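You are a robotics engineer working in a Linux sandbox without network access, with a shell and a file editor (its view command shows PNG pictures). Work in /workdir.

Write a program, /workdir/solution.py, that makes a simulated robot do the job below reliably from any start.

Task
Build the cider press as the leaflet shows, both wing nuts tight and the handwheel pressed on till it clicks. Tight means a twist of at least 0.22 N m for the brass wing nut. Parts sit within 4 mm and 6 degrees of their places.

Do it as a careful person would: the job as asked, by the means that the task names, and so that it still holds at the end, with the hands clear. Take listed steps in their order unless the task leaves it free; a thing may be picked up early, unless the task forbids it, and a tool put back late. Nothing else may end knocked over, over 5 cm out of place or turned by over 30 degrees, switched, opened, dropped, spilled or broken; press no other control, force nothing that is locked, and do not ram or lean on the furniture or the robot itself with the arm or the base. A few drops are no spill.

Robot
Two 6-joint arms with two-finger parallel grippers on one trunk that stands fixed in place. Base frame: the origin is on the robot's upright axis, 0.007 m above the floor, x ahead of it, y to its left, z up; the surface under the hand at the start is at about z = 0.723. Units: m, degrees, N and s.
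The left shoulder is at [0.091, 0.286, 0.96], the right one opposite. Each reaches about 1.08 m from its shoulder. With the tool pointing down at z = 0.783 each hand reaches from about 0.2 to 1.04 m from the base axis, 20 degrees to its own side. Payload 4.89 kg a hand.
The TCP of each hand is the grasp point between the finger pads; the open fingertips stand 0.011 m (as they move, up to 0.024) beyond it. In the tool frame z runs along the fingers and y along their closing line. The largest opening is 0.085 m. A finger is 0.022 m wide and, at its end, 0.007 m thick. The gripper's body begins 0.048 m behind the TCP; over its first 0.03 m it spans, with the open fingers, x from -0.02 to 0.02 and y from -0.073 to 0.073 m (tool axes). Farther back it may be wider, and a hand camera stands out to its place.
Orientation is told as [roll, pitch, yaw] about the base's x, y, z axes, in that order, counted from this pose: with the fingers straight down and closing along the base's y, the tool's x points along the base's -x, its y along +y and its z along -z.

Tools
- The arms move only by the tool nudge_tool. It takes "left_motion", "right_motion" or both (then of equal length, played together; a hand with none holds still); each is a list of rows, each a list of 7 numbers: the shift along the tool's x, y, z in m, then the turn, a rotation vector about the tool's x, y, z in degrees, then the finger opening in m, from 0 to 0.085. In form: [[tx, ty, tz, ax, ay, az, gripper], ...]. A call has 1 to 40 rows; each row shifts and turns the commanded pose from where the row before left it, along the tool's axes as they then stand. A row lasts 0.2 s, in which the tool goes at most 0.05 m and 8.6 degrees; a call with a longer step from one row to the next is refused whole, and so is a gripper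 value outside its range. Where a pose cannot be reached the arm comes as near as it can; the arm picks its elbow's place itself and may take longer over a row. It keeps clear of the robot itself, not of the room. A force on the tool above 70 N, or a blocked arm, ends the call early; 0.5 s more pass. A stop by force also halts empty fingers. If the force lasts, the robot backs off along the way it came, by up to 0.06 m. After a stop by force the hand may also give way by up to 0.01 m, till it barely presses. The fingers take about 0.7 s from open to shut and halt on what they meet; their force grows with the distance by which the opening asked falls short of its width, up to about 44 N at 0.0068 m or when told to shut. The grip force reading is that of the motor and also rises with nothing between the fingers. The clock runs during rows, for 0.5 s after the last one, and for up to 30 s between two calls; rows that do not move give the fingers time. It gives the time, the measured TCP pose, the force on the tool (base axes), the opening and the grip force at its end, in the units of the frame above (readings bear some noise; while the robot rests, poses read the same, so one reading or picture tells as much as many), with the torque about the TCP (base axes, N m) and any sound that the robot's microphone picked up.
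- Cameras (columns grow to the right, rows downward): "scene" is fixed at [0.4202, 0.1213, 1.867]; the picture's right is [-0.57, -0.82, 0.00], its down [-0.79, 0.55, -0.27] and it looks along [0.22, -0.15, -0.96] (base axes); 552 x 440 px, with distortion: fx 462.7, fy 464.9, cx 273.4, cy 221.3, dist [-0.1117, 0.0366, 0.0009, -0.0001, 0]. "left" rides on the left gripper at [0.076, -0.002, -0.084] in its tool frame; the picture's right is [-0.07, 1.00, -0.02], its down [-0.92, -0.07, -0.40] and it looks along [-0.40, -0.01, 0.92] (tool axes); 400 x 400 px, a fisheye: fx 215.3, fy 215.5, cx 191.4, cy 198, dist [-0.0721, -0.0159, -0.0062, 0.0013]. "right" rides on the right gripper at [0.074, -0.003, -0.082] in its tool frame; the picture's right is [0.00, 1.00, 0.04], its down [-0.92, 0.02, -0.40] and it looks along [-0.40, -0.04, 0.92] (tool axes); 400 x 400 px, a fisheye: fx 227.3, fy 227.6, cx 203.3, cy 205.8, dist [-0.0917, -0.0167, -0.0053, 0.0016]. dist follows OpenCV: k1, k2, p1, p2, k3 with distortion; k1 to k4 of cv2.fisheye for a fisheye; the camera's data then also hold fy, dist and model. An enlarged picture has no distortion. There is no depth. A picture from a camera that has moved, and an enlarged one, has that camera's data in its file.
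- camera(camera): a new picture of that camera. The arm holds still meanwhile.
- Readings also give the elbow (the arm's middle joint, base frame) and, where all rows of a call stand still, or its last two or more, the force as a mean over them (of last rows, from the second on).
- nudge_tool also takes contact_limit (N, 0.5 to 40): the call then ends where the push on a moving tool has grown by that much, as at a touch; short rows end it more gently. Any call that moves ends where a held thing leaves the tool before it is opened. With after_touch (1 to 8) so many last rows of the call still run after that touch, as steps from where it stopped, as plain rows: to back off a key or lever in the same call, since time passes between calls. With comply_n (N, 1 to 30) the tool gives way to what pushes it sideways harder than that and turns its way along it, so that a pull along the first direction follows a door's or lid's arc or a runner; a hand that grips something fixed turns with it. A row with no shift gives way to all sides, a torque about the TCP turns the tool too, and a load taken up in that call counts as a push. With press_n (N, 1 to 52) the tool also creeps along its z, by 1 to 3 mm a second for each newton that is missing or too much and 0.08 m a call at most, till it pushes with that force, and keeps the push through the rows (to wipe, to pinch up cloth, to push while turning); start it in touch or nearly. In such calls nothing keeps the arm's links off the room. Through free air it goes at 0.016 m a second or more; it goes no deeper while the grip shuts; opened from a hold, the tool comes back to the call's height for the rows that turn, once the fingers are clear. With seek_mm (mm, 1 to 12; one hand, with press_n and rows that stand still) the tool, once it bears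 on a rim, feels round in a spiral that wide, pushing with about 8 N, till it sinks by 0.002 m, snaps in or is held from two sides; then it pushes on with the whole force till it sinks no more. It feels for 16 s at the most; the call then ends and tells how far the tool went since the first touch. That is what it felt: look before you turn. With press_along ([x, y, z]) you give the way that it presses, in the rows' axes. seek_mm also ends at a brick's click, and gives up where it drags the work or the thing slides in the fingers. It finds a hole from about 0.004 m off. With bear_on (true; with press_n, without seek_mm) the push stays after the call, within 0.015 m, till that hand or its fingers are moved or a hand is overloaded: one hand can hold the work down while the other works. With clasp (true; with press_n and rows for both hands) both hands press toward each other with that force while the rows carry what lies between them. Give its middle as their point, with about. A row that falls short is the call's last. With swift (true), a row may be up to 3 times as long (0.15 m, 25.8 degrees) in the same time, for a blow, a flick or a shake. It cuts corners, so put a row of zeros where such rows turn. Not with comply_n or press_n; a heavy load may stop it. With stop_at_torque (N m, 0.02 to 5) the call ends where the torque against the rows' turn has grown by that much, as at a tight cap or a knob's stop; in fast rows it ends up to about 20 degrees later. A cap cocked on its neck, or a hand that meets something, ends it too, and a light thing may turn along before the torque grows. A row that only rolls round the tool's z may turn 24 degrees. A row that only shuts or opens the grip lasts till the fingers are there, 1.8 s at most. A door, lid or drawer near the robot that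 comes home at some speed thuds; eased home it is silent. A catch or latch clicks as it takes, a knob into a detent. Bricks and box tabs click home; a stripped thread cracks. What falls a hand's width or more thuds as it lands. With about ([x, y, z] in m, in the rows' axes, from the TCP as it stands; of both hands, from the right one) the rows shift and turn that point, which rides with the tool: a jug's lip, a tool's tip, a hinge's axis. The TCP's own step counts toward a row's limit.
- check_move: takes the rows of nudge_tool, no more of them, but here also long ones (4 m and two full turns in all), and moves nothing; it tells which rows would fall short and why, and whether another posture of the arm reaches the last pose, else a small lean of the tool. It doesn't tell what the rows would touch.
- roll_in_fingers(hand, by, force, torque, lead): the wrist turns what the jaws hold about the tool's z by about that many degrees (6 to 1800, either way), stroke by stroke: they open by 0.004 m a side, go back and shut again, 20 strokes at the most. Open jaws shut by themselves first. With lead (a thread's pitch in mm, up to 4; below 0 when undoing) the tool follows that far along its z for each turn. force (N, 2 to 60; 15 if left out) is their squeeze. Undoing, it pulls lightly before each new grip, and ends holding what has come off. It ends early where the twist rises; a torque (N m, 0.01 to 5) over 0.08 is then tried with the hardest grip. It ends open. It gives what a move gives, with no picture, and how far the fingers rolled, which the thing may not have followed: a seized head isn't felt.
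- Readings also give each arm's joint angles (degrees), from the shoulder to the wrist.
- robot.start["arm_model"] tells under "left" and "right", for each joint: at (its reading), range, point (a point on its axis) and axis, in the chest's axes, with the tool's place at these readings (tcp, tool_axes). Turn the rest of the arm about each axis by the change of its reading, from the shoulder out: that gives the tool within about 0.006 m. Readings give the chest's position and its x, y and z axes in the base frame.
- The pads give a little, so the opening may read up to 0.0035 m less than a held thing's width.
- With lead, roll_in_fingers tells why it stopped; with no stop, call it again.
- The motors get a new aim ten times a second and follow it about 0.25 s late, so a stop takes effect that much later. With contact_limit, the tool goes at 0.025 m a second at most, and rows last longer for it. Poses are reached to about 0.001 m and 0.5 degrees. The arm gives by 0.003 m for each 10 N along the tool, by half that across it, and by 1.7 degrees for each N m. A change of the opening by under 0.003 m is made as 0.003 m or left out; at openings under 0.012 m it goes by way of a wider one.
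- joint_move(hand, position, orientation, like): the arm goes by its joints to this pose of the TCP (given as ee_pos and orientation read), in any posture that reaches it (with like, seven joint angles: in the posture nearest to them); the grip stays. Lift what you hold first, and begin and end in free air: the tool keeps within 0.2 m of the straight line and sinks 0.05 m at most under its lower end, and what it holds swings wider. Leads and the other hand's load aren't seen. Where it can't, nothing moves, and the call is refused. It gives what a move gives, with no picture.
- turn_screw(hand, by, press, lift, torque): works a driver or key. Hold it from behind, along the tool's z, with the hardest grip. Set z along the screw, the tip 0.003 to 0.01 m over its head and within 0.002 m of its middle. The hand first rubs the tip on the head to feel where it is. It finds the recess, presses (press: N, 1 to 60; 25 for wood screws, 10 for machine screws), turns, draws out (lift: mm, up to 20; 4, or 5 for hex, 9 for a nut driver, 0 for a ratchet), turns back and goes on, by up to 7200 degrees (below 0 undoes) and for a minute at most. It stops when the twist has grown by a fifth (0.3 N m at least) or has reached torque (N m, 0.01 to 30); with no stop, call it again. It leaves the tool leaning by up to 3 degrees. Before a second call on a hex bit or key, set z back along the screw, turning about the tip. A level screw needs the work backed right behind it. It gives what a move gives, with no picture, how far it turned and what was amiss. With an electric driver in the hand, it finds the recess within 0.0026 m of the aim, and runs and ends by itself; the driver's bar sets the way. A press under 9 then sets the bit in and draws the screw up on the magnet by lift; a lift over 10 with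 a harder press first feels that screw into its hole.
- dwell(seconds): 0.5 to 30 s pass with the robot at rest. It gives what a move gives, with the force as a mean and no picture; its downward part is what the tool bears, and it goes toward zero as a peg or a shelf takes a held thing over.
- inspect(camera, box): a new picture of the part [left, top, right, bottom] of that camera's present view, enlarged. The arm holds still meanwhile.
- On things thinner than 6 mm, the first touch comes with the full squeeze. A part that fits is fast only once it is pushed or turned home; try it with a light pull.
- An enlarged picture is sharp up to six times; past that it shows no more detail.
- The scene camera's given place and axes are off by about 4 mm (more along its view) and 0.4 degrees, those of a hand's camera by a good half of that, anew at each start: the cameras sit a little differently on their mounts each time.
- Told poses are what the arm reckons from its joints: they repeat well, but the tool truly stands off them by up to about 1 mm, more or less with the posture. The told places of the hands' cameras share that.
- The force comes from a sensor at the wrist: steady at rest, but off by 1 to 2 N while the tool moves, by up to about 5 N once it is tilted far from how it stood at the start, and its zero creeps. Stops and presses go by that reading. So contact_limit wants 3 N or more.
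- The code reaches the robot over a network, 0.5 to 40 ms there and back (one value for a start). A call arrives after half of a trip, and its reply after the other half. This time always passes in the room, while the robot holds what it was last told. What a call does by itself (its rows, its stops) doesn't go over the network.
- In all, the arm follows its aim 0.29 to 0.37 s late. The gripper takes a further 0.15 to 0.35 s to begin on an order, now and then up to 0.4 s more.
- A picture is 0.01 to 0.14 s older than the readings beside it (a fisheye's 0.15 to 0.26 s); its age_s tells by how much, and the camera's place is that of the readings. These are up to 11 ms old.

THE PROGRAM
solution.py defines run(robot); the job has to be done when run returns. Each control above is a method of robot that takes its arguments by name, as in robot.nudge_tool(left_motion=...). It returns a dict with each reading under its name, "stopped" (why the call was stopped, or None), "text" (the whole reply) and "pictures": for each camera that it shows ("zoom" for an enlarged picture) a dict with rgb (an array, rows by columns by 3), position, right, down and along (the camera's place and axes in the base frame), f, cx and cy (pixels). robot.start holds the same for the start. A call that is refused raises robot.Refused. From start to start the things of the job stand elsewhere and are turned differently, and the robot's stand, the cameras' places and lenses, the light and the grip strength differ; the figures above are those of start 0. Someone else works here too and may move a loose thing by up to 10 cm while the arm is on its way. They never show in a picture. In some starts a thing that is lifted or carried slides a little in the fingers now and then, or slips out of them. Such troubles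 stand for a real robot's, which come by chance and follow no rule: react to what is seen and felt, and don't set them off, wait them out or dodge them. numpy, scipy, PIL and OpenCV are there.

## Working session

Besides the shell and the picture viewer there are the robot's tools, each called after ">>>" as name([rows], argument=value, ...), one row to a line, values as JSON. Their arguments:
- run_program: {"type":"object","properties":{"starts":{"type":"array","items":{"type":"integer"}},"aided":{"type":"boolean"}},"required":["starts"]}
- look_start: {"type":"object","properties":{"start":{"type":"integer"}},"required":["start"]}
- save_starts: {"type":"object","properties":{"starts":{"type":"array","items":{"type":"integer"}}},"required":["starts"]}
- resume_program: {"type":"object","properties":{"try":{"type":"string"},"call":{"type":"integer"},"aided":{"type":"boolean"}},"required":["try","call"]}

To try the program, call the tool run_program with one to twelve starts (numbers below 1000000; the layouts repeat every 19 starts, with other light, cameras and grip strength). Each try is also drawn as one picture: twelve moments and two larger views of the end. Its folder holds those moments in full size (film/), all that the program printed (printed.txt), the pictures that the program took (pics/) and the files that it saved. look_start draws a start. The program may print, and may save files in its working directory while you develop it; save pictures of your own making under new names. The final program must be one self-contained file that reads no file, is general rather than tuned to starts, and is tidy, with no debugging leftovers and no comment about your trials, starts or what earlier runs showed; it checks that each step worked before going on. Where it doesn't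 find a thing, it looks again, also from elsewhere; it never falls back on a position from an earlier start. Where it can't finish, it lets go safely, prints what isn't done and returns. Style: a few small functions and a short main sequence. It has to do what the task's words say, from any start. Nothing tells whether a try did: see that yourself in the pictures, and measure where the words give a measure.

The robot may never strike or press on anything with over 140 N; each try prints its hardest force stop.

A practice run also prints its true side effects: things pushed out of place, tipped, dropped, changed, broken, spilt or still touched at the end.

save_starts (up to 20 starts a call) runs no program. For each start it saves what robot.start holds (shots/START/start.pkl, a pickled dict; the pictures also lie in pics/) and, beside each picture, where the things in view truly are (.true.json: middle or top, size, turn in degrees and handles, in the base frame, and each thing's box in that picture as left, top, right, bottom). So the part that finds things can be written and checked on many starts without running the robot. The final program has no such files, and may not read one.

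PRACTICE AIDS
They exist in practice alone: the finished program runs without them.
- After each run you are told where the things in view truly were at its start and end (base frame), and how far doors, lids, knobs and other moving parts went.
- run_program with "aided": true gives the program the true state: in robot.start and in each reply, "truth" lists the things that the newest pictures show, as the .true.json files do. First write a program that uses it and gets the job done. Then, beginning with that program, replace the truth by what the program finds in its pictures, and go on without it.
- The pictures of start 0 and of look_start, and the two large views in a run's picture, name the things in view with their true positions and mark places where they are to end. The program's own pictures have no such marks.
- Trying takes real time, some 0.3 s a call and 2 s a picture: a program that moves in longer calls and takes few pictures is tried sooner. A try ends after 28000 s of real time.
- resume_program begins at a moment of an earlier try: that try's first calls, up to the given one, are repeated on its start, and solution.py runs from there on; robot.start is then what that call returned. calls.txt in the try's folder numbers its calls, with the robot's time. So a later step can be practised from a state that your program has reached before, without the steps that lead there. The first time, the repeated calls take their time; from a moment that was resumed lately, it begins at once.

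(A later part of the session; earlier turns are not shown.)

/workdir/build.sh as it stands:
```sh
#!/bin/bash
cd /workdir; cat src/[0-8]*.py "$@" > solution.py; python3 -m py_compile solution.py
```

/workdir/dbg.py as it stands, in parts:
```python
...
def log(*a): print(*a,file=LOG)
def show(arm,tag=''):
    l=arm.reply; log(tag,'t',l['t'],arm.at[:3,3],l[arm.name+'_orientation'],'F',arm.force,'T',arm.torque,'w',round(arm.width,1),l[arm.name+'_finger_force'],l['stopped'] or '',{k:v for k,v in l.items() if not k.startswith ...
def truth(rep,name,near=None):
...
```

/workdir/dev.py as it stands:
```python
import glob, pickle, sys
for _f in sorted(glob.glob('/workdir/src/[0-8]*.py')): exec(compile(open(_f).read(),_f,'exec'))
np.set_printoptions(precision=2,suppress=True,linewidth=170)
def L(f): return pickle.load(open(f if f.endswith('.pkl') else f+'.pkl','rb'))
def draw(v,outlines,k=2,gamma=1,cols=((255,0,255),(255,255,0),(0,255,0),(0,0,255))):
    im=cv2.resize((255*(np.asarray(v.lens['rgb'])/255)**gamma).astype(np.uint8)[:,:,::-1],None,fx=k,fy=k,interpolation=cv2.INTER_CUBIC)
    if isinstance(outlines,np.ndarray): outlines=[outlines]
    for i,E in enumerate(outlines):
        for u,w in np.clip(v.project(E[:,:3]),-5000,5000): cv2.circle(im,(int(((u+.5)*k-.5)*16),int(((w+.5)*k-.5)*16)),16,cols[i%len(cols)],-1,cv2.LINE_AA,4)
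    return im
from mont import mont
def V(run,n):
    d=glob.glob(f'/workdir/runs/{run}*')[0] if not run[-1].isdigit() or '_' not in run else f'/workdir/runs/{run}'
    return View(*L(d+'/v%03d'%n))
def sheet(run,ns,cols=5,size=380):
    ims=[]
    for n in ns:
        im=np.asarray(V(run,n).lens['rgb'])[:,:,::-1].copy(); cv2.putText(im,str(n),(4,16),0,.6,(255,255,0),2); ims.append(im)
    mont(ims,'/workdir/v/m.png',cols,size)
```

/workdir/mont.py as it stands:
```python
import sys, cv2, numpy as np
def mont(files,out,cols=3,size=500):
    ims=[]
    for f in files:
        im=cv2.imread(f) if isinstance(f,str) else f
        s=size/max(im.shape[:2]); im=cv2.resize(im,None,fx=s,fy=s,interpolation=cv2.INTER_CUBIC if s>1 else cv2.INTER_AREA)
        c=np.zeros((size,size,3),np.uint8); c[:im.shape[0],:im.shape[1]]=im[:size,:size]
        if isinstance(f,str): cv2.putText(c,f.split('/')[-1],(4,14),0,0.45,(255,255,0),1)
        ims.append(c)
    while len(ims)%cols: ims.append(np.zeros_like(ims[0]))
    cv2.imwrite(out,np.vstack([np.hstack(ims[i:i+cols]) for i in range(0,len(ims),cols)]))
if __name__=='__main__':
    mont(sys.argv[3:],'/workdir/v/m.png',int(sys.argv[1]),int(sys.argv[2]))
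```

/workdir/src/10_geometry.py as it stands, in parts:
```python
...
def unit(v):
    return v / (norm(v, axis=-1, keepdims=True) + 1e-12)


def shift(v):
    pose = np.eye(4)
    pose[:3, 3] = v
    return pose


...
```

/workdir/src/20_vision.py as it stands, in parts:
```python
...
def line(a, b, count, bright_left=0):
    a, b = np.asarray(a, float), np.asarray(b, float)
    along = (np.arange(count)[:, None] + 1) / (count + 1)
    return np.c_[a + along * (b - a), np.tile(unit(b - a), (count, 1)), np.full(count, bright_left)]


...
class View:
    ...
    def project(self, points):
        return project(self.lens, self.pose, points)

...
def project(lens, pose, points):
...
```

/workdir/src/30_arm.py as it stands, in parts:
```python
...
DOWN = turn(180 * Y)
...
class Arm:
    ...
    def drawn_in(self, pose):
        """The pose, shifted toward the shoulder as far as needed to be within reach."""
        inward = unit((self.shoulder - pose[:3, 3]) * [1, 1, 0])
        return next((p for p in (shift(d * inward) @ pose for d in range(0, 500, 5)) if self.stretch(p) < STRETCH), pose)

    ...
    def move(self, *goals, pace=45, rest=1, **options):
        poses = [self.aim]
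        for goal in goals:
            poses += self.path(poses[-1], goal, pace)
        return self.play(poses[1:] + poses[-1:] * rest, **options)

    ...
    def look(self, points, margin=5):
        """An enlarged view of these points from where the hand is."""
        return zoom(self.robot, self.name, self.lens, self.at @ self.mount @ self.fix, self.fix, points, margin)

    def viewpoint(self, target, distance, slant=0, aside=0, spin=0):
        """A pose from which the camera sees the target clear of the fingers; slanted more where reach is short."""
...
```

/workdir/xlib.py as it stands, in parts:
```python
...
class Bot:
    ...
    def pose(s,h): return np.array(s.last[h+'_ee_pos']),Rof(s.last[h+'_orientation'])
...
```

```bash
cd /workdir; grep -v "^down\|^open" runs/007_start0/log.txt | cut -c1-330; python3 -c "
from dev import *
sheet('007',[11,12,13,14,18,22],3,500)"
```

```text
[734.02 -13.51 773.23   0.     0.    -1.4 ] 1.0197031154841547 [ 1.43 -0.22 -2.38  0.07 -0.02 -0.03] 0.6763896390000002
 t 18.1 [ 755.9    0.4 1049.4] [0.1, 4.0, 30.9] F [-0.3 -0.2  0.3] T [ 0.01 -0.03  0.  ] w 85.1 0.1  
[734.97 -15.31 771.7    0.     0.    -1.41] 1.023966272944246 [-0.52  1.29  4.15  0.22 -0.3  -0.02] 0.667018994
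 t 36.0 [ 743.3  -25.3 1048.7] [0.0, -0.1, -33.2] F [-0.2  0.3 -0.8] T [-0.04 -0.01  0.  ] w 85.1 0.1  
stave 0 [ 1.38 -0.35  0.    0.    0.   -0.63] [np.float64(0.9482758620689655)]
grip t 48.4 [671.6 187.1 837.2] [-0.1, -0.3, -91.6] F [ 0.1 -1.2  0.3] T [0.17 0.02 0.  ] w 9.7 44.2  
inhand [-0.41  0.04 -0.06 -0.03 -0.19 -0.  ] [np.float64(0.8103448275862069)]
ring [-0.35  0.84  0.23  0.    0.    0.  ] [np.float64(0.6476190476190476)]
ins t 58.2 [680.6 -28.9 875.2] [0.1, 0.0, 103.6] F [ 0.6 -0.1  0.8] T [0.03 0.09 0.02] w 9.7 43.6 stopped in row 4 (left hand): the force on the tool changed by as much as was asked; the commanded pose now lies on the row's line, as far along as the tool got {'stopped in row 4 (left hand)': "the force on the tool changed by as m
   rel [-0.24 -0.33  0.19  0.1   0.    0.01] [([0.68, -0.029, 0.824], -76.0, 0)]
seek t 64.8 [679.5 -27.7 855.6] [-0.6, -0.2, 103.5] F [-0.4 -0.8 -0.1] T [ 0.14 -0.04  0.  ] w 9.7 43.9 stopped in row 3 (left hand): it sank and bears again, or is held from two sides; the commanded pose is now the measured one {'the left tool went since the first touch': [-0.0011, 0.0012, -0.0195], 'stopped in row 3 (left hand
   rel [  1.37  -0.18 -19.41  -0.6   -0.2   -0.09] [([0.68, -0.027, 0.804], -76.0, 1)]
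[([0.68, -0.027, 0.804], -76.0, 0)]
stave 1 [ 1.31  0.49  0.    0.    0.   -0.23] [np.float64(0.9468579846671639)]
grip t 78.7 [672.9 238.3 838.2] [0.2, -0.2, -92.4] F [-0.5  0.1 -0.3] T [ 0.01 -0.03  0.01] w 9.7 43.3  
inhand [ 0.27  0.25  0.38  0.12  0.12 -0.03] [np.float64(0.6185241418533437)]
ring [-0.47  0.8   0.56  0.    0.    0.  ] [np.float64(0.4990935880736778)]
ins t 88.0 [680.4   0.2 876.3] [-0.3, -0.1, 73.6] F [-0.2 -0.1  0.5] T [ 0.01 -0.06  0.01] w 9.7 43.9 stopped in row 4 (left hand): the force on the tool changed by as much as was asked; the commanded pose now lies on the row's line, as far along as the tool got {'stopped in row 4 (left hand)': "the force on the tool changed by 
   rel [-2.03 -0.01  0.29 -0.3  -0.1   0.01] [([0.68, 0.0, 0.824], -106.0, 0)]
seek t 94.7 [680.    2.8 856.6] [-0.4, -0.2, 73.4] F [-0.6  0.3  0.2] T [ 0.07 -0.03  0.01] w 9.7 44.1 stopped in row 3 (left hand): it sank and bears again, or is held from two sides; the commanded pose is now the measured one {'the left tool went since the first touch': [-0.0006, 0.0025, -0.0196], 'stopped in row 3 (left hand)
   rel [  0.44   1.02 -19.41  -0.4   -0.2   -0.19] [([0.68, 0.002, 0.804], -106.0, 0)]
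[([0.68, 0.002, 0.804], -106.0, 0)]
stave 2 [1.87 0.78 0.   0.   0.   0.3 ] [np.float64(0.9549281034039654)]
grip t 107.6 [658.  305.3 838.2] [0.0, -0.3, -86.4] F [ 0.2  0.1 -0.2] T [-0.01  0.07  0.01] w 9.7 43.8  
inhand [ 0.47 -0.15  0.41 -0.02  0.11 -0.01] [np.float64(0.6490282741476658)]
ring [-0.13  0.87  0.3   0.    0.    0.  ] [np.float64(0.5443981552114573)]
ins t 116.2 [696.3  25.7 875.6] [-0.1, 0.0, 43.4] F [ 0.4 -0.1  0.5] T [0.07 0.   0.01] w 9.7 43.6 stopped in row 5 (left hand): the force on the tool changed by as much as was asked; the commanded pose now lies on the row's line, as far along as the tool got {'stopped in row 5 (left hand)': "the force on the tool changed by as 
   rel [ 0.11 -1.19 -0.41 -0.1   0.   -0.19] [([0.696, 0.026, 0.823], 43.0, 0)]
seek t 135.2 [699.4  26.9 855.7] [0.4, 0.4, 43.4] F [-5.3  0.9  5.9] T [ 0.26  0.31 -0.02] w 9.9 43.5  {'the left tool went since the first touch': [0.0029, 0.0008, -0.0009]}
   rel [  2.81  -1.99 -20.3    0.4    0.4   -0.19] [([0.698, 0.027, 0.804], 44.0, 2)]
[([0.696, 0.027, 0.804], 44.0, 0)]
stave 3 [ 1.28  0.62  0.    0.    0.   -0.25] [np.float64(0.896551724137931)]
grip t 148.5 [711.5 192.7 835.5] [0.5, 0.3, -107.4] F [-2.1  0.   0.2] T [0.09 0.21 0.02] w 9.7 43.2  
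inhand [ 0.19  0.38  0.09 -0.04  0.04  0.01] [np.float64(0.4953710735719362)]
ring [-0.27  0.68  0.18  0.    0.    0.  ] [np.float64(0.4803921568627451)]
ins t 156.3 [722.7  39.2 873.6] [-0.3, -0.7, 13.4] F [ 0.1 -0.3  0.3] T [0.05 0.06 0.01] w 9.7 43.9 stopped in row 4 (left hand): the force on the tool changed by as much as was asked; the commanded pose now lies on the row's line, as far along as the tool got {'stopped in row 4 (left hand)': "the force on the tool changed by as
   rel [ 0.25 -0.86  0.32 -0.3  -0.7  -0.19] [([0.723, 0.04, 0.824], 14.0, 1)]
seek t 163.1 [721.6  40.5 853.9] [-0.3, -0.2, 13.4] F [-0.4  0.5  0.4] T [ 0.03 -0.07  0.  ] w 9.7 43.5 stopped in row 3 (left hand): it sank and bears again, or is held from two sides; the commanded pose is now the measured one {'the left tool went since the first touch': [-0.0014, 0.0013, -0.0197], 'stopped in row 3 (left hand
   rel [ -0.95   0.66 -19.39  -0.3   -0.2   -0.19] [([0.721, 0.041, 0.804], 14.0, 0)]
[([0.721, 0.041, 0.804], 14.0, 0)]
stave 4 [ 1.47  0.26  0.    0.    0.   -0.11] [np.float64(0.9281807998307509)]
grip t 175.1 [712.4 250.7 838.2] [0.1, 0.0, -104.0] F [-0.1 -0.1  0.4] T [0.02 0.01 0.01] w 9.7 44.3  
inhand [ 0.42  0.06  0.17 -0.13  0.09  0.03] [np.float64(0.6379310344827587)]
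ring [0.15 0.48 0.12 0.   0.   0.  ] [np.float64(0.5236189500247826)]
ins t 183.8 [751.4  40.6 856.8] [-0.1, 0.1, -16.4] F [ 0.5 -0.5  0.9] T [-0.06 -0.04 -0.01] w 9.7 44.1 stopped in row 11 (left hand): the force on the tool changed by as much as was asked; the commanded pose now lies on the row's line, as far along as the tool got {'stopped in row 11 (left hand)': "the force on the tool changed 
   rel [ -0.06  -0.28 -19.21  -0.1    0.1    0.01] [([0.751, 0.041, 0.804], 164.0, 0)]
[([0.75, 0.041, 0.804], 164.0, 0)]
stave 5 [ 1.72  0.11  0.    0.    0.   -0.46] [np.float64(0.9260608343534915)]
grip t 195.0 [715.9 317.2 837.4] [-0.2, 0.0, -98.4] F [ 0.5 -0.2  0.7] T [0.02 0.07 0.  ] w 9.7 43.7  
inhand [ 0.23 -0.12  0.25  0.04  0.17  0.  ] [np.float64(0.5202957815787228)]
ring [ 0.46  0.83 -0.3   0.    0.    0.  ] [np.float64(0.46701318808140857)]
ins t 202.8 [776.   23.1 855.8] [0.2, 0.0, -46.3] F [0.3 1.  0.8] T [ 0.08 -0.15 -0.01] w 9.7 44.0 stopped in row 11 (left hand): the force on the tool changed by as much as was asked; the commanded pose now lies on the row's line, as far along as the tool got {'stopped in row 11 (left hand)': "the force on the tool changed by a
   rel [ -1.24   1.43 -19.4    0.2    0.     0.11] [([0.776, 0.025, 0.804], 134.0, 1)]
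[([0.776, 0.025, 0.804], 134.0, 0)]
```

View /workdir/v/m.png

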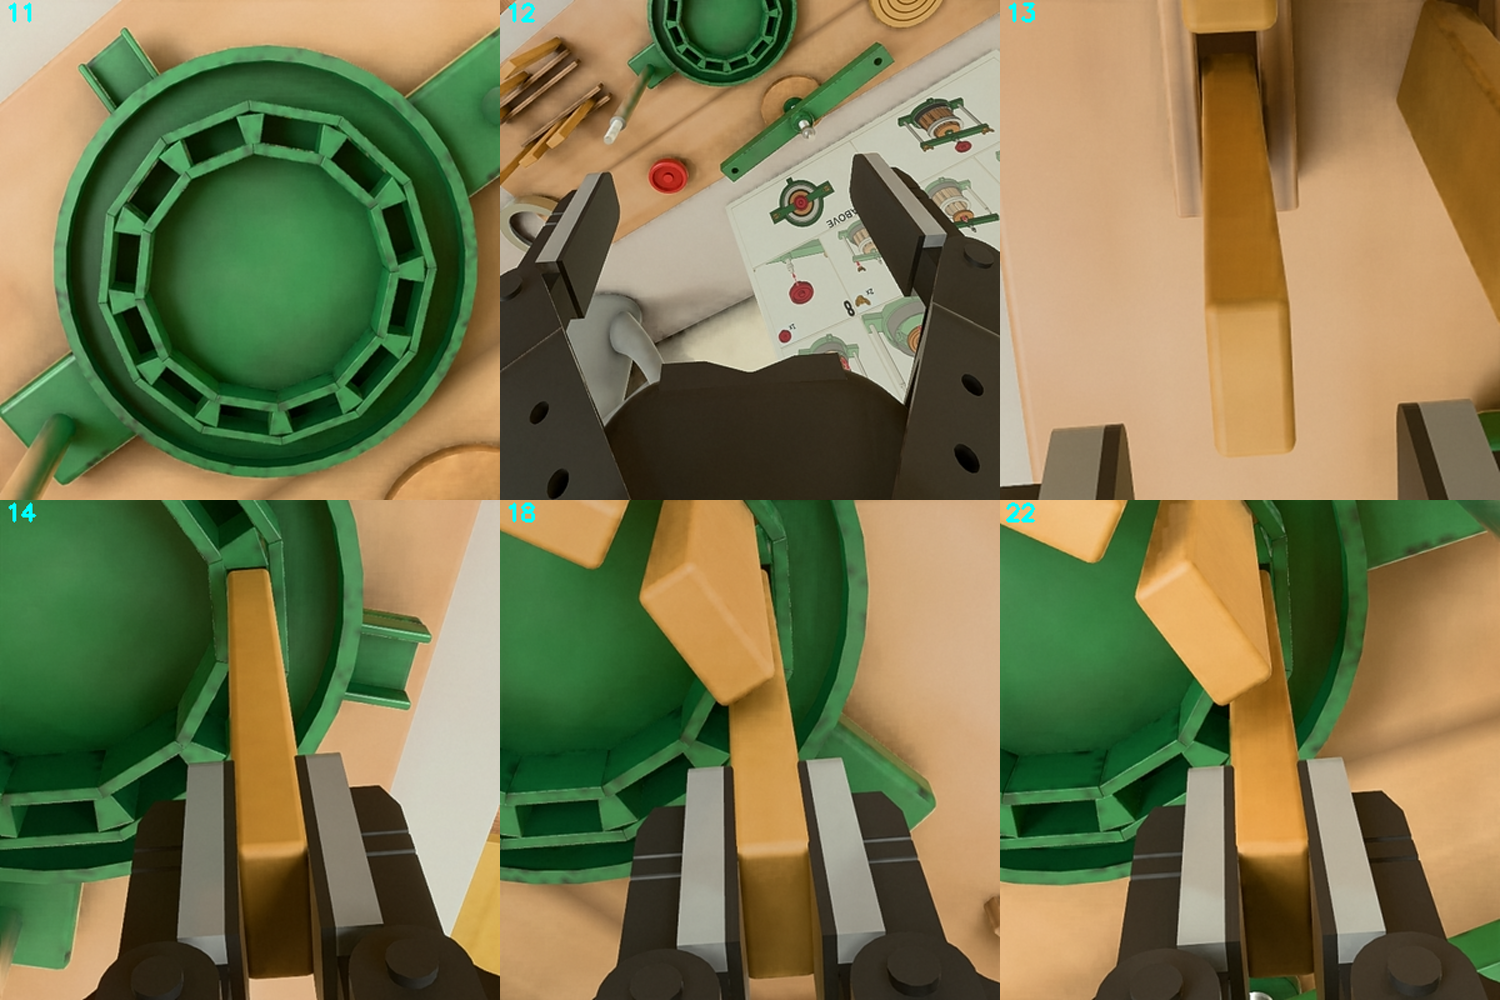

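```bash
cd /workdir
cp runs/007_start0/cal.pkl cal7.pkl; sed -n 24,28p runs/007_start0/calls.txt; cat >> dbg.py <<'EOF'
def resumed(robot):
    arms=[]
    for n,(ring,scale,fix,mount,lens) in zip(('left','right'),CAL):
        robot.start.setdefault('pictures',{})[n]=lens
        a=Arm(robot,n); a.ring,a.scale,a.fix,a.mount=ring,scale,fix,mount; arms.append(a)
    return arms
EOF
sed -i "s/l\['stopped'\] or ''/(l['stopped'] or '')[11:90]/; s/'left joints','right joints'/'left joints','right joints','stopped'/" dbg.py
python3 - <<'EOF'
import pickle,base64,numpy as np
c=pickle.load(open('/workdir/cal7.pkl','rb'))
c=[(*x[:4],dict(x[4],rgb=np.zeros((400,400,0)))) for x in c]
open('/workdir/cal7.py','w').write('import base64\nCAL=pickle.loads(base64.b64decode(%r))\n'%base64.b64encode(pickle.dumps(c)))
EOF
cat > e2.py <<'EOF'
def run(robot):
    l,r=resumed(robot)
    park=lambda a:a.move(shift([520,a.side*480,1100])@DOWN)
    def shots(a,P,rad,views,extra=()):
        P=np.array(P,float)
        for d,sl,asd in views:
            g=a.viewpoint(P,d,sl,asd); up=lambda p:a.drawn_in(shift(max(0,1020-p[2,3])*Z)@p)
            a.move(up(a.aim),up(g),g,rest=2); v=a.look(P+rad*np.vstack([np.eye(3),-np.eye(3)])); show(a,v.n)
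            for Q,rr in extra: a.look(np.array(Q)+rr*np.vstack([np.eye(3),-np.eye(3)]))
    shots(l,[603,262,728],22,((200,0,0),(280,65,25),(260,35,-10)))
    shots(l,[875,337,751],75,((300,0,0),(330,50,-15)))
    shots(l,[847,181,748],48,((250,0,0),(300,20,-45)))
    park(l)
    shots(r,[894,-10,790],128,((330,0,0),(400,50,-15)),(([894,-10,785],45),))
    shots(r,[848,-205,745],30,((200,0,0),(260,20,55)))
    shots(r,[831,-451,742],70,((260,0,0),(300,60,10)))
    shots(r,[640,-452,726],22,((200,0,0),(240,50,20)))
    park(r)
EOF
./build.sh dbg.py cal7.py e2.py
```

```text
24 39.9 s nudge_tool
25 44.1 s nudge_tool
26 44.1 s inspect
27 46.8 s nudge_tool
28 48.4 s nudge_tool
```

>>> resume_program(try="007_start0", call=24)

```text
start 0: the program crashed; ended at 40 s after 0 calls; force stops 0; side effects: none; picture: runs/008_start0/film.png
truly, at the start (base frame, m): drain plate middle [0.847, 0.181, 0.748], turned -119.0 degrees; black foot hoop middle [0.875, 0.337, 0.751], turned -79.0 degrees; steel top hoop middle [0.831, -0.451, 0.742], turned -153.0 degrees; screw beam middle [0.894, -0.01, 0.78], turned -84.0 degrees; oak stave middle [0.672, 0.188, 0.786], turned 89.0 degrees; oak stave middle [0.673, 0.24, 0.786], turned 88.0 degrees; oak stave middle [0.657, 0.307, 0.786], turned -87.0 degrees; oak stave middle [0.71, 0.194, 0.786], turned -107.0 degrees; oak stave middle [0.713, 0.252, 0.786], turned 76.0 degrees; oak stave middle [0.717, 0.319, 0.786], turned 82.0 degrees; oak stave middle [0.637, -0.205, 0.786], turned 93.0 degrees; oak stave middle [0.641, -0.273, 0.786], turned 92.0 degrees; oak stave middle [0.659, -0.329, 0.786], turned 89.0 degrees; oak stave middle [0.719, -0.228, 0.786], turned 90.0 degrees; oak stave middle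 [0.718, -0.272, 0.786], turned 85.0 degrees; oak stave middle [0.717, -0.34, 0.786], turned 92.0 degrees
truly, at the end (base frame, m): drain plate middle [0.847, 0.181, 0.748], turned -119.0 degrees; black foot hoop middle [0.875, 0.337, 0.751], turned -79.0 degrees; steel top hoop middle [0.831, -0.451, 0.742], turned -153.0 degrees; screw beam middle [0.894, -0.01, 0.78], turned -84.0 degrees; oak stave middle [0.672, 0.188, 0.786], turned 89.0 degrees; oak stave middle [0.673, 0.24, 0.786], turned 88.0 degrees; oak stave middle [0.657, 0.307, 0.786], turned -87.0 degrees; oak stave middle [0.71, 0.194, 0.786], turned -107.0 degrees; oak stave middle [0.713, 0.252, 0.786], turned 76.0 degrees; oak stave middle [0.717, 0.319, 0.786], turned 82.0 degrees; oak stave middle [0.637, -0.205, 0.786], turned 93.0 degrees; oak stave middle [0.641, -0.273, 0.786], turned 92.0 degrees; oak stave middle [0.659, -0.329, 0.786], turned 89.0 degrees; oak stave middle [0.719, -0.228, 0.786], turned 90.0 degrees; oak stave middle [0.718, -0.272, 0.786], turned 85.0 degrees; oak stave middle [0.717, -0.34, 0.786], turned 92.0 degrees
Traceback (most recent call last):
  File "solution.py", line 462, in run
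    l,r=resumed(robot)
        ~~~~~~~^^^^^^^
  File "solution.py", line 457, in resumed
    a=Arm(robot,n); a.ring,a.scale,a.fix,a.mount=ring,scale,fix,mount; arms.append(a)
  File "solution.py", line 248, in __init__
    self.mount, self.fix = inv(self.at) @ View(self.lens).pose, np.eye(4)
                                          ~~~~^^^^^^^^^^^
  File "solution.py", line 97, in __init__
    self.rgb = cv2.GaussianBlur(np.asarray(picture["rgb"], np.float32), (0, 0), 0.8)
               ~~~~~~~~~~~~~~~~^^^^^^^^^^^^^^^^^^^^^^^^^^^^^^^^^^^^^^^^^^^^^^^^^^^^^
cv2.error: OpenCV(4.12.0) /io/opencv/modules/core/src/matrix.cpp:1097: error: (-215:Assertion failed) dims <= 2 && step[0] > 0 in function 'locateROI'
```

```bash
cd /workdir; sed -i "s/robot.start.setdefault('pictures',{})\[n\]=lens/robot.start.setdefault('pictures',{})[n]=dict(lens,rgb=np.zeros((400,400,3)))/" dbg.py; ./build.sh dbg.py cal7.py e2.py
```

```text
(no output)
```

>>> resume_program(try="007_start0", call=24)

```text
start 0: the program ran to its end; ended at 101 s after 34 calls; force stops 0; side effects: none; picture: runs/009_start0/film.png
truly, at the start (base frame, m): drain plate middle [0.847, 0.181, 0.748], turned -119.0 degrees; black foot hoop middle [0.875, 0.337, 0.751], turned -79.0 degrees; steel top hoop middle [0.831, -0.451, 0.742], turned -153.0 degrees; screw beam middle [0.894, -0.01, 0.78], turned -84.0 degrees; oak stave middle [0.672, 0.188, 0.786], turned 89.0 degrees; oak stave middle [0.673, 0.24, 0.786], turned 88.0 degrees; oak stave middle [0.657, 0.307, 0.786], turned -87.0 degrees; oak stave middle [0.71, 0.194, 0.786], turned -107.0 degrees; oak stave middle [0.713, 0.252, 0.786], turned 76.0 degrees; oak stave middle [0.717, 0.319, 0.786], turned 82.0 degrees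; oak stave middle [0.637, -0.205, 0.786], turned 93.0 degrees; oak stave middle [0.641, -0.273, 0.786], turned 92.0 degrees; oak stave middle [0.659, -0.329, 0.786], turned 89.0 degrees; oak stave middle [0.719, -0.228, 0.786], turned 90.0 degrees; oak stave middle [0.718, -0.272, 0.786], turned 85.0 degrees; oak stave middle [0.717, -0.34, 0.786], turned 92.0 degrees
truly, at the end (base frame, m): drain plate middle [0.847, 0.181, 0.748], turned -119.0 degrees; black foot hoop middle [0.875, 0.337, 0.751], turned -79.0 degrees; steel top hoop middle [0.831, -0.451, 0.742], turned -153.0 degrees; screw beam middle [0.894, -0.01, 0.78], turned -84.0 degrees; oak stave middle [0.672, 0.188, 0.786], turned 89.0 degrees; oak stave middle [0.673, 0.24, 0.786], turned 88.0 degrees; oak stave middle [0.657, 0.307, 0.786], turned -87.0 degrees; oak stave middle [0.71, 0.194, 0.786], turned -107.0 degrees; oak stave middle [0.713, 0.252, 0.786], turned 76.0 degrees; oak stave middle [0.717, 0.319, 0.786], turned 82.0 degrees; oak stave middle [0.637, -0.205, 0.786], turned 93.0 degrees; oak stave middle [0.641, -0.273, 0.786], turned 92.0 degrees; oak stave middle [0.659, -0.329, 0.786], turned 89.0 degrees; oak stave middle [0.719, -0.228, 0.786], turned 90.0 degrees; oak stave middle [0.718, -0.272, 0.786], turned 85.0 degrees; oak stave middle [0.717, -0.34, 0.786], turned 92.0 degrees
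```

```bash
cd /workdir; python3 -c "
from dev import *
sheet('009',range(1,18),6,320)"
```

```text
(no output)
```

View /workdir/v/m.png

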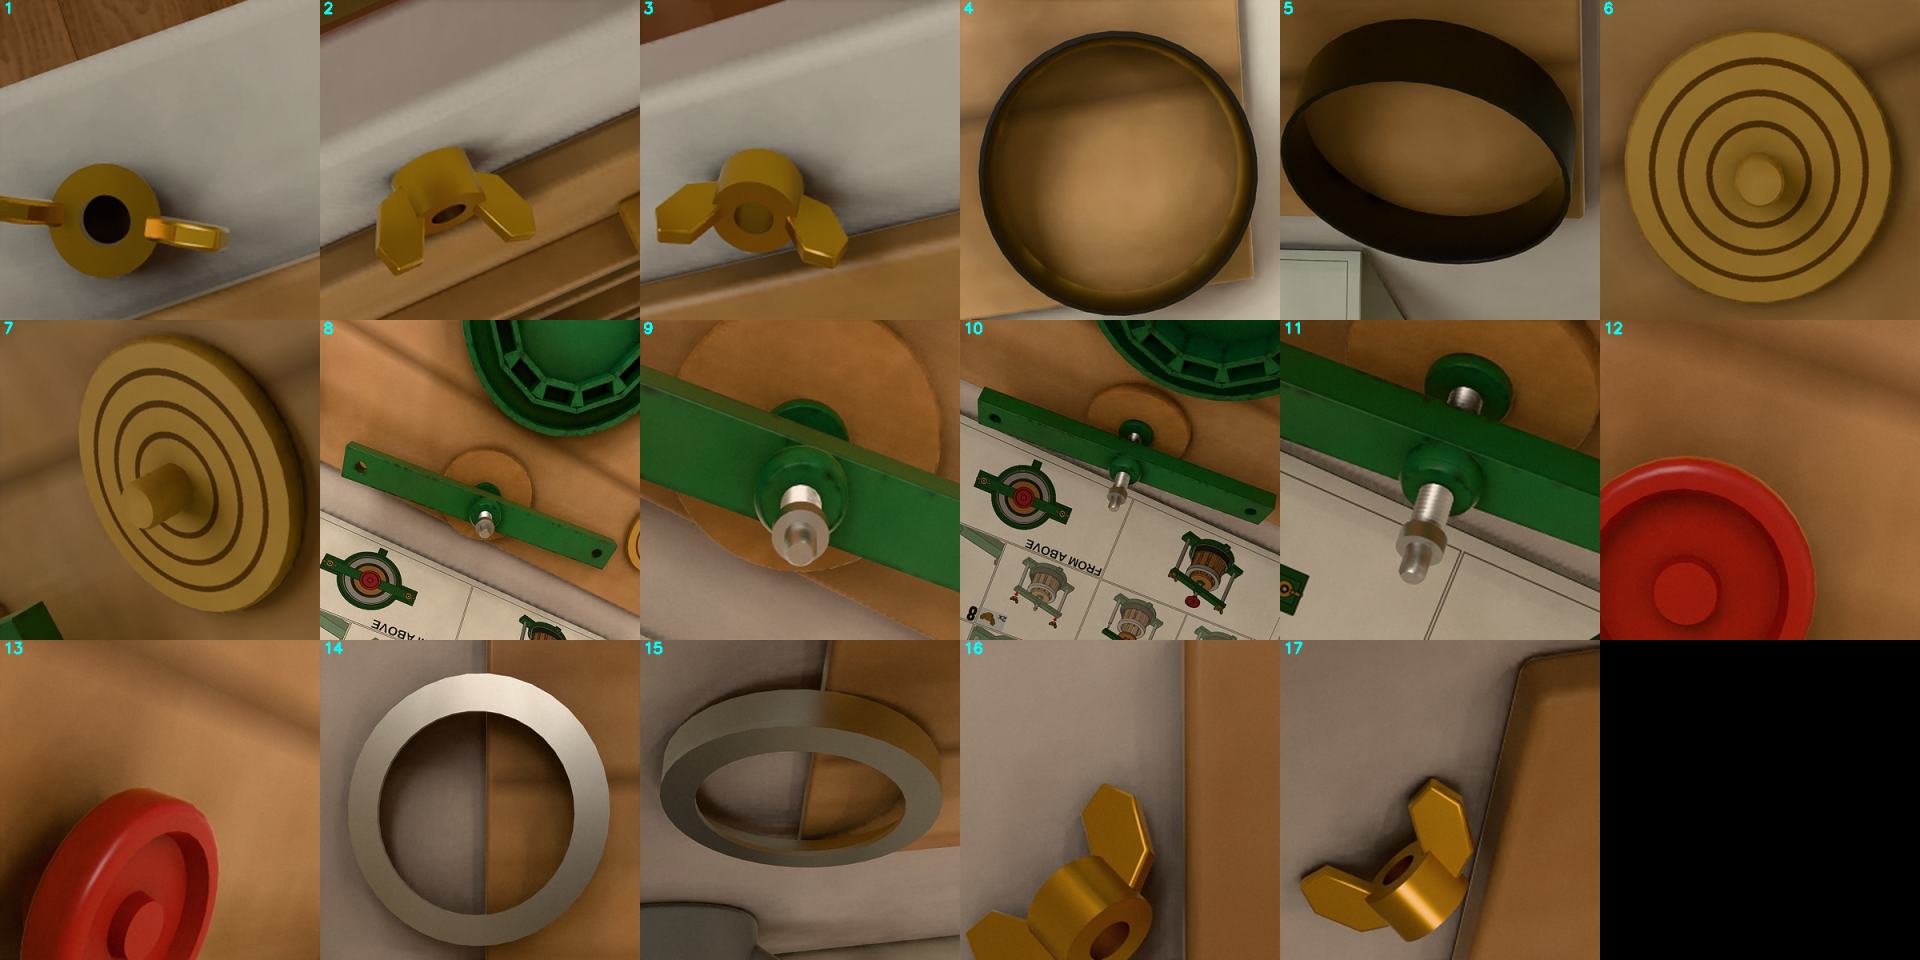

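```bash
cd /workdir; cat >> dev.py <<'EOF'
def vray(v,u,w): return unit(v.pose[:3,:3]@[(u-v.lens['cx'])/v.lens['f'],(w-v.lens['cy'])/v.lens['f'],1])
def tri(obs):
    A=np.zeros((3,3));b=np.zeros(3)
    for v,u,w in obs:
        d=vray(v,u,w); M=np.eye(3)-np.outer(d,d); A+=M; b+=M@v.eye
    return np.linalg.solve(A,b)
def onz(v,u,w,z): d=vray(v,u,w); return v.eye+d*(z-v.eye[2])/d[2]
def ortho(v,o,ex,ey,half,n=600,grid=5,c=(0,0),gamma=.7):
    a=(np.arange(n)+.5)/n*2*half-half; U,W=np.meshgrid(a+c[0],-a+c[1])
    im=cv2.remap((255*(np.asarray(v.lens['rgb'])/255)**gamma).astype(np.uint8)[:,:,::-1].copy(),v.project(o+U[...,None]*ex+W[...,None]*ey).astype(np.float32),None,cv2.INTER_CUBIC)
    if not grid: return im
    ov=im.copy(); ks=range(-60,61); q=lambda k:(int(round((k*grid-c[0]+half)/2/half*n-.5)),int(round((c[1]-k*grid+half)/2/half*n-.5)))
    for k in ks: cv2.line(ov,(q(k)[0],0),(q(k)[0],n),(255,255,0),1); cv2.line(ov,(0,q(k)[1]),(n,q(k)[1]),(255,255,0),1)
    im=cv2.addWeighted(im,.75,ov,.25,0)
    for k in ks: cv2.putText(im,'%g'%(k*grid),(q(k)[0]-8,10),0,.35,(255,255,255),1); cv2.putText(im,'%g'%(k*grid),(0,q(k)[1]+3),0,.35,(255,255,255),1)
    return im
EOF
cat > t6.py <<'EOF'
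from dev import *
s=1.022; v={n:V('009',n) for n in range(1,18)}
def o(n,x,y): return (v[n],(x-(n-1)%6*320)*1.25,(y-(n-1)//6*320)*1.25)
N=tri([o(1,104,220),o(2,449,213),o(3,753,216)]); print('nut hub top',N)
a,b=onz(*o(1,60,214),N[2]),onz(*o(1,147,229),N[2]); w=unit(b-a); n=np.cross(Z,w); n*=np.sign(n@(v[2].eye-N)); print(w)
i1=ortho(v[2],N+1.7*n,w*s,Z*s,22,grid=2); i2=ortho(v[1],N,w*s,np.cross(Z,w)*s,22,grid=2)
P=tri([o(9,801,553),o(11,1412,573)]); print('pin top',P)
h1=tri([o(8,361,467),o(10,995,419)]);h2=tri([o(8,597,553),o(10,1251,511)]); print(h1,h2,norm(h1-h2)/s,(h1+h2)/2)
def side(n,P,z0,half,c): return ortho(v[n],np.r_[P[:2],z0],unit(np.cross(Z,v[n].eye-P))*s,Z*s,half,c=(0,c))
i3=side(11,P,734.4,50,45)
K=tri([o(6,1759,184),o(7,140,510)]); print('knob top',K); i4=side(7,K,734.4,50,15)
W=tri([o(12,1685,593),o(13,143,939)]); print('wheel hub top',W); i5=ortho(v[12],W,X*s,Y*s,32)
a,b=o(14,477,812),o(15,801,800); print('steel',tri([a,b]))
i6=ortho(v[8],(h1+h2)/2,unit(h2-h1)*s,np.cross(Z,unit(h2-h1))*s,30,c=(105,0))
cv2.imwrite('v/m.png',np.vstack([np.hstack([i1,i2,i3]),np.hstack([i4,i5,i6])]))
print('board corner',onz(*o(17,1521,655),734.4),onz(*o(4,1254,277),734.4), 'nut2',tri([o(16,1103,784),o(17,1434,779)]))
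EOF
python3 t6.py
```

```text
nut hub top [607.84 250.48 734.18]
[0.5  0.87 0.  ]
pin top [894.67  -9.09 822.94]
[ 904.08 -120.39  782.6 ] [882.6  102.31 780.65] 218.92141907652726 [893.34  -9.04 781.63]
knob top [848.93 179.96 759.45]
wheel hub top [ 871.92 -214.5   759.12]
steel [ 828.32 -450.48  744.61]
board corner [ 595.45 -444.91  734.4 ] [949.22 408.35 734.4 ] nut2 [ 635.5  -453.79  724.26]
```

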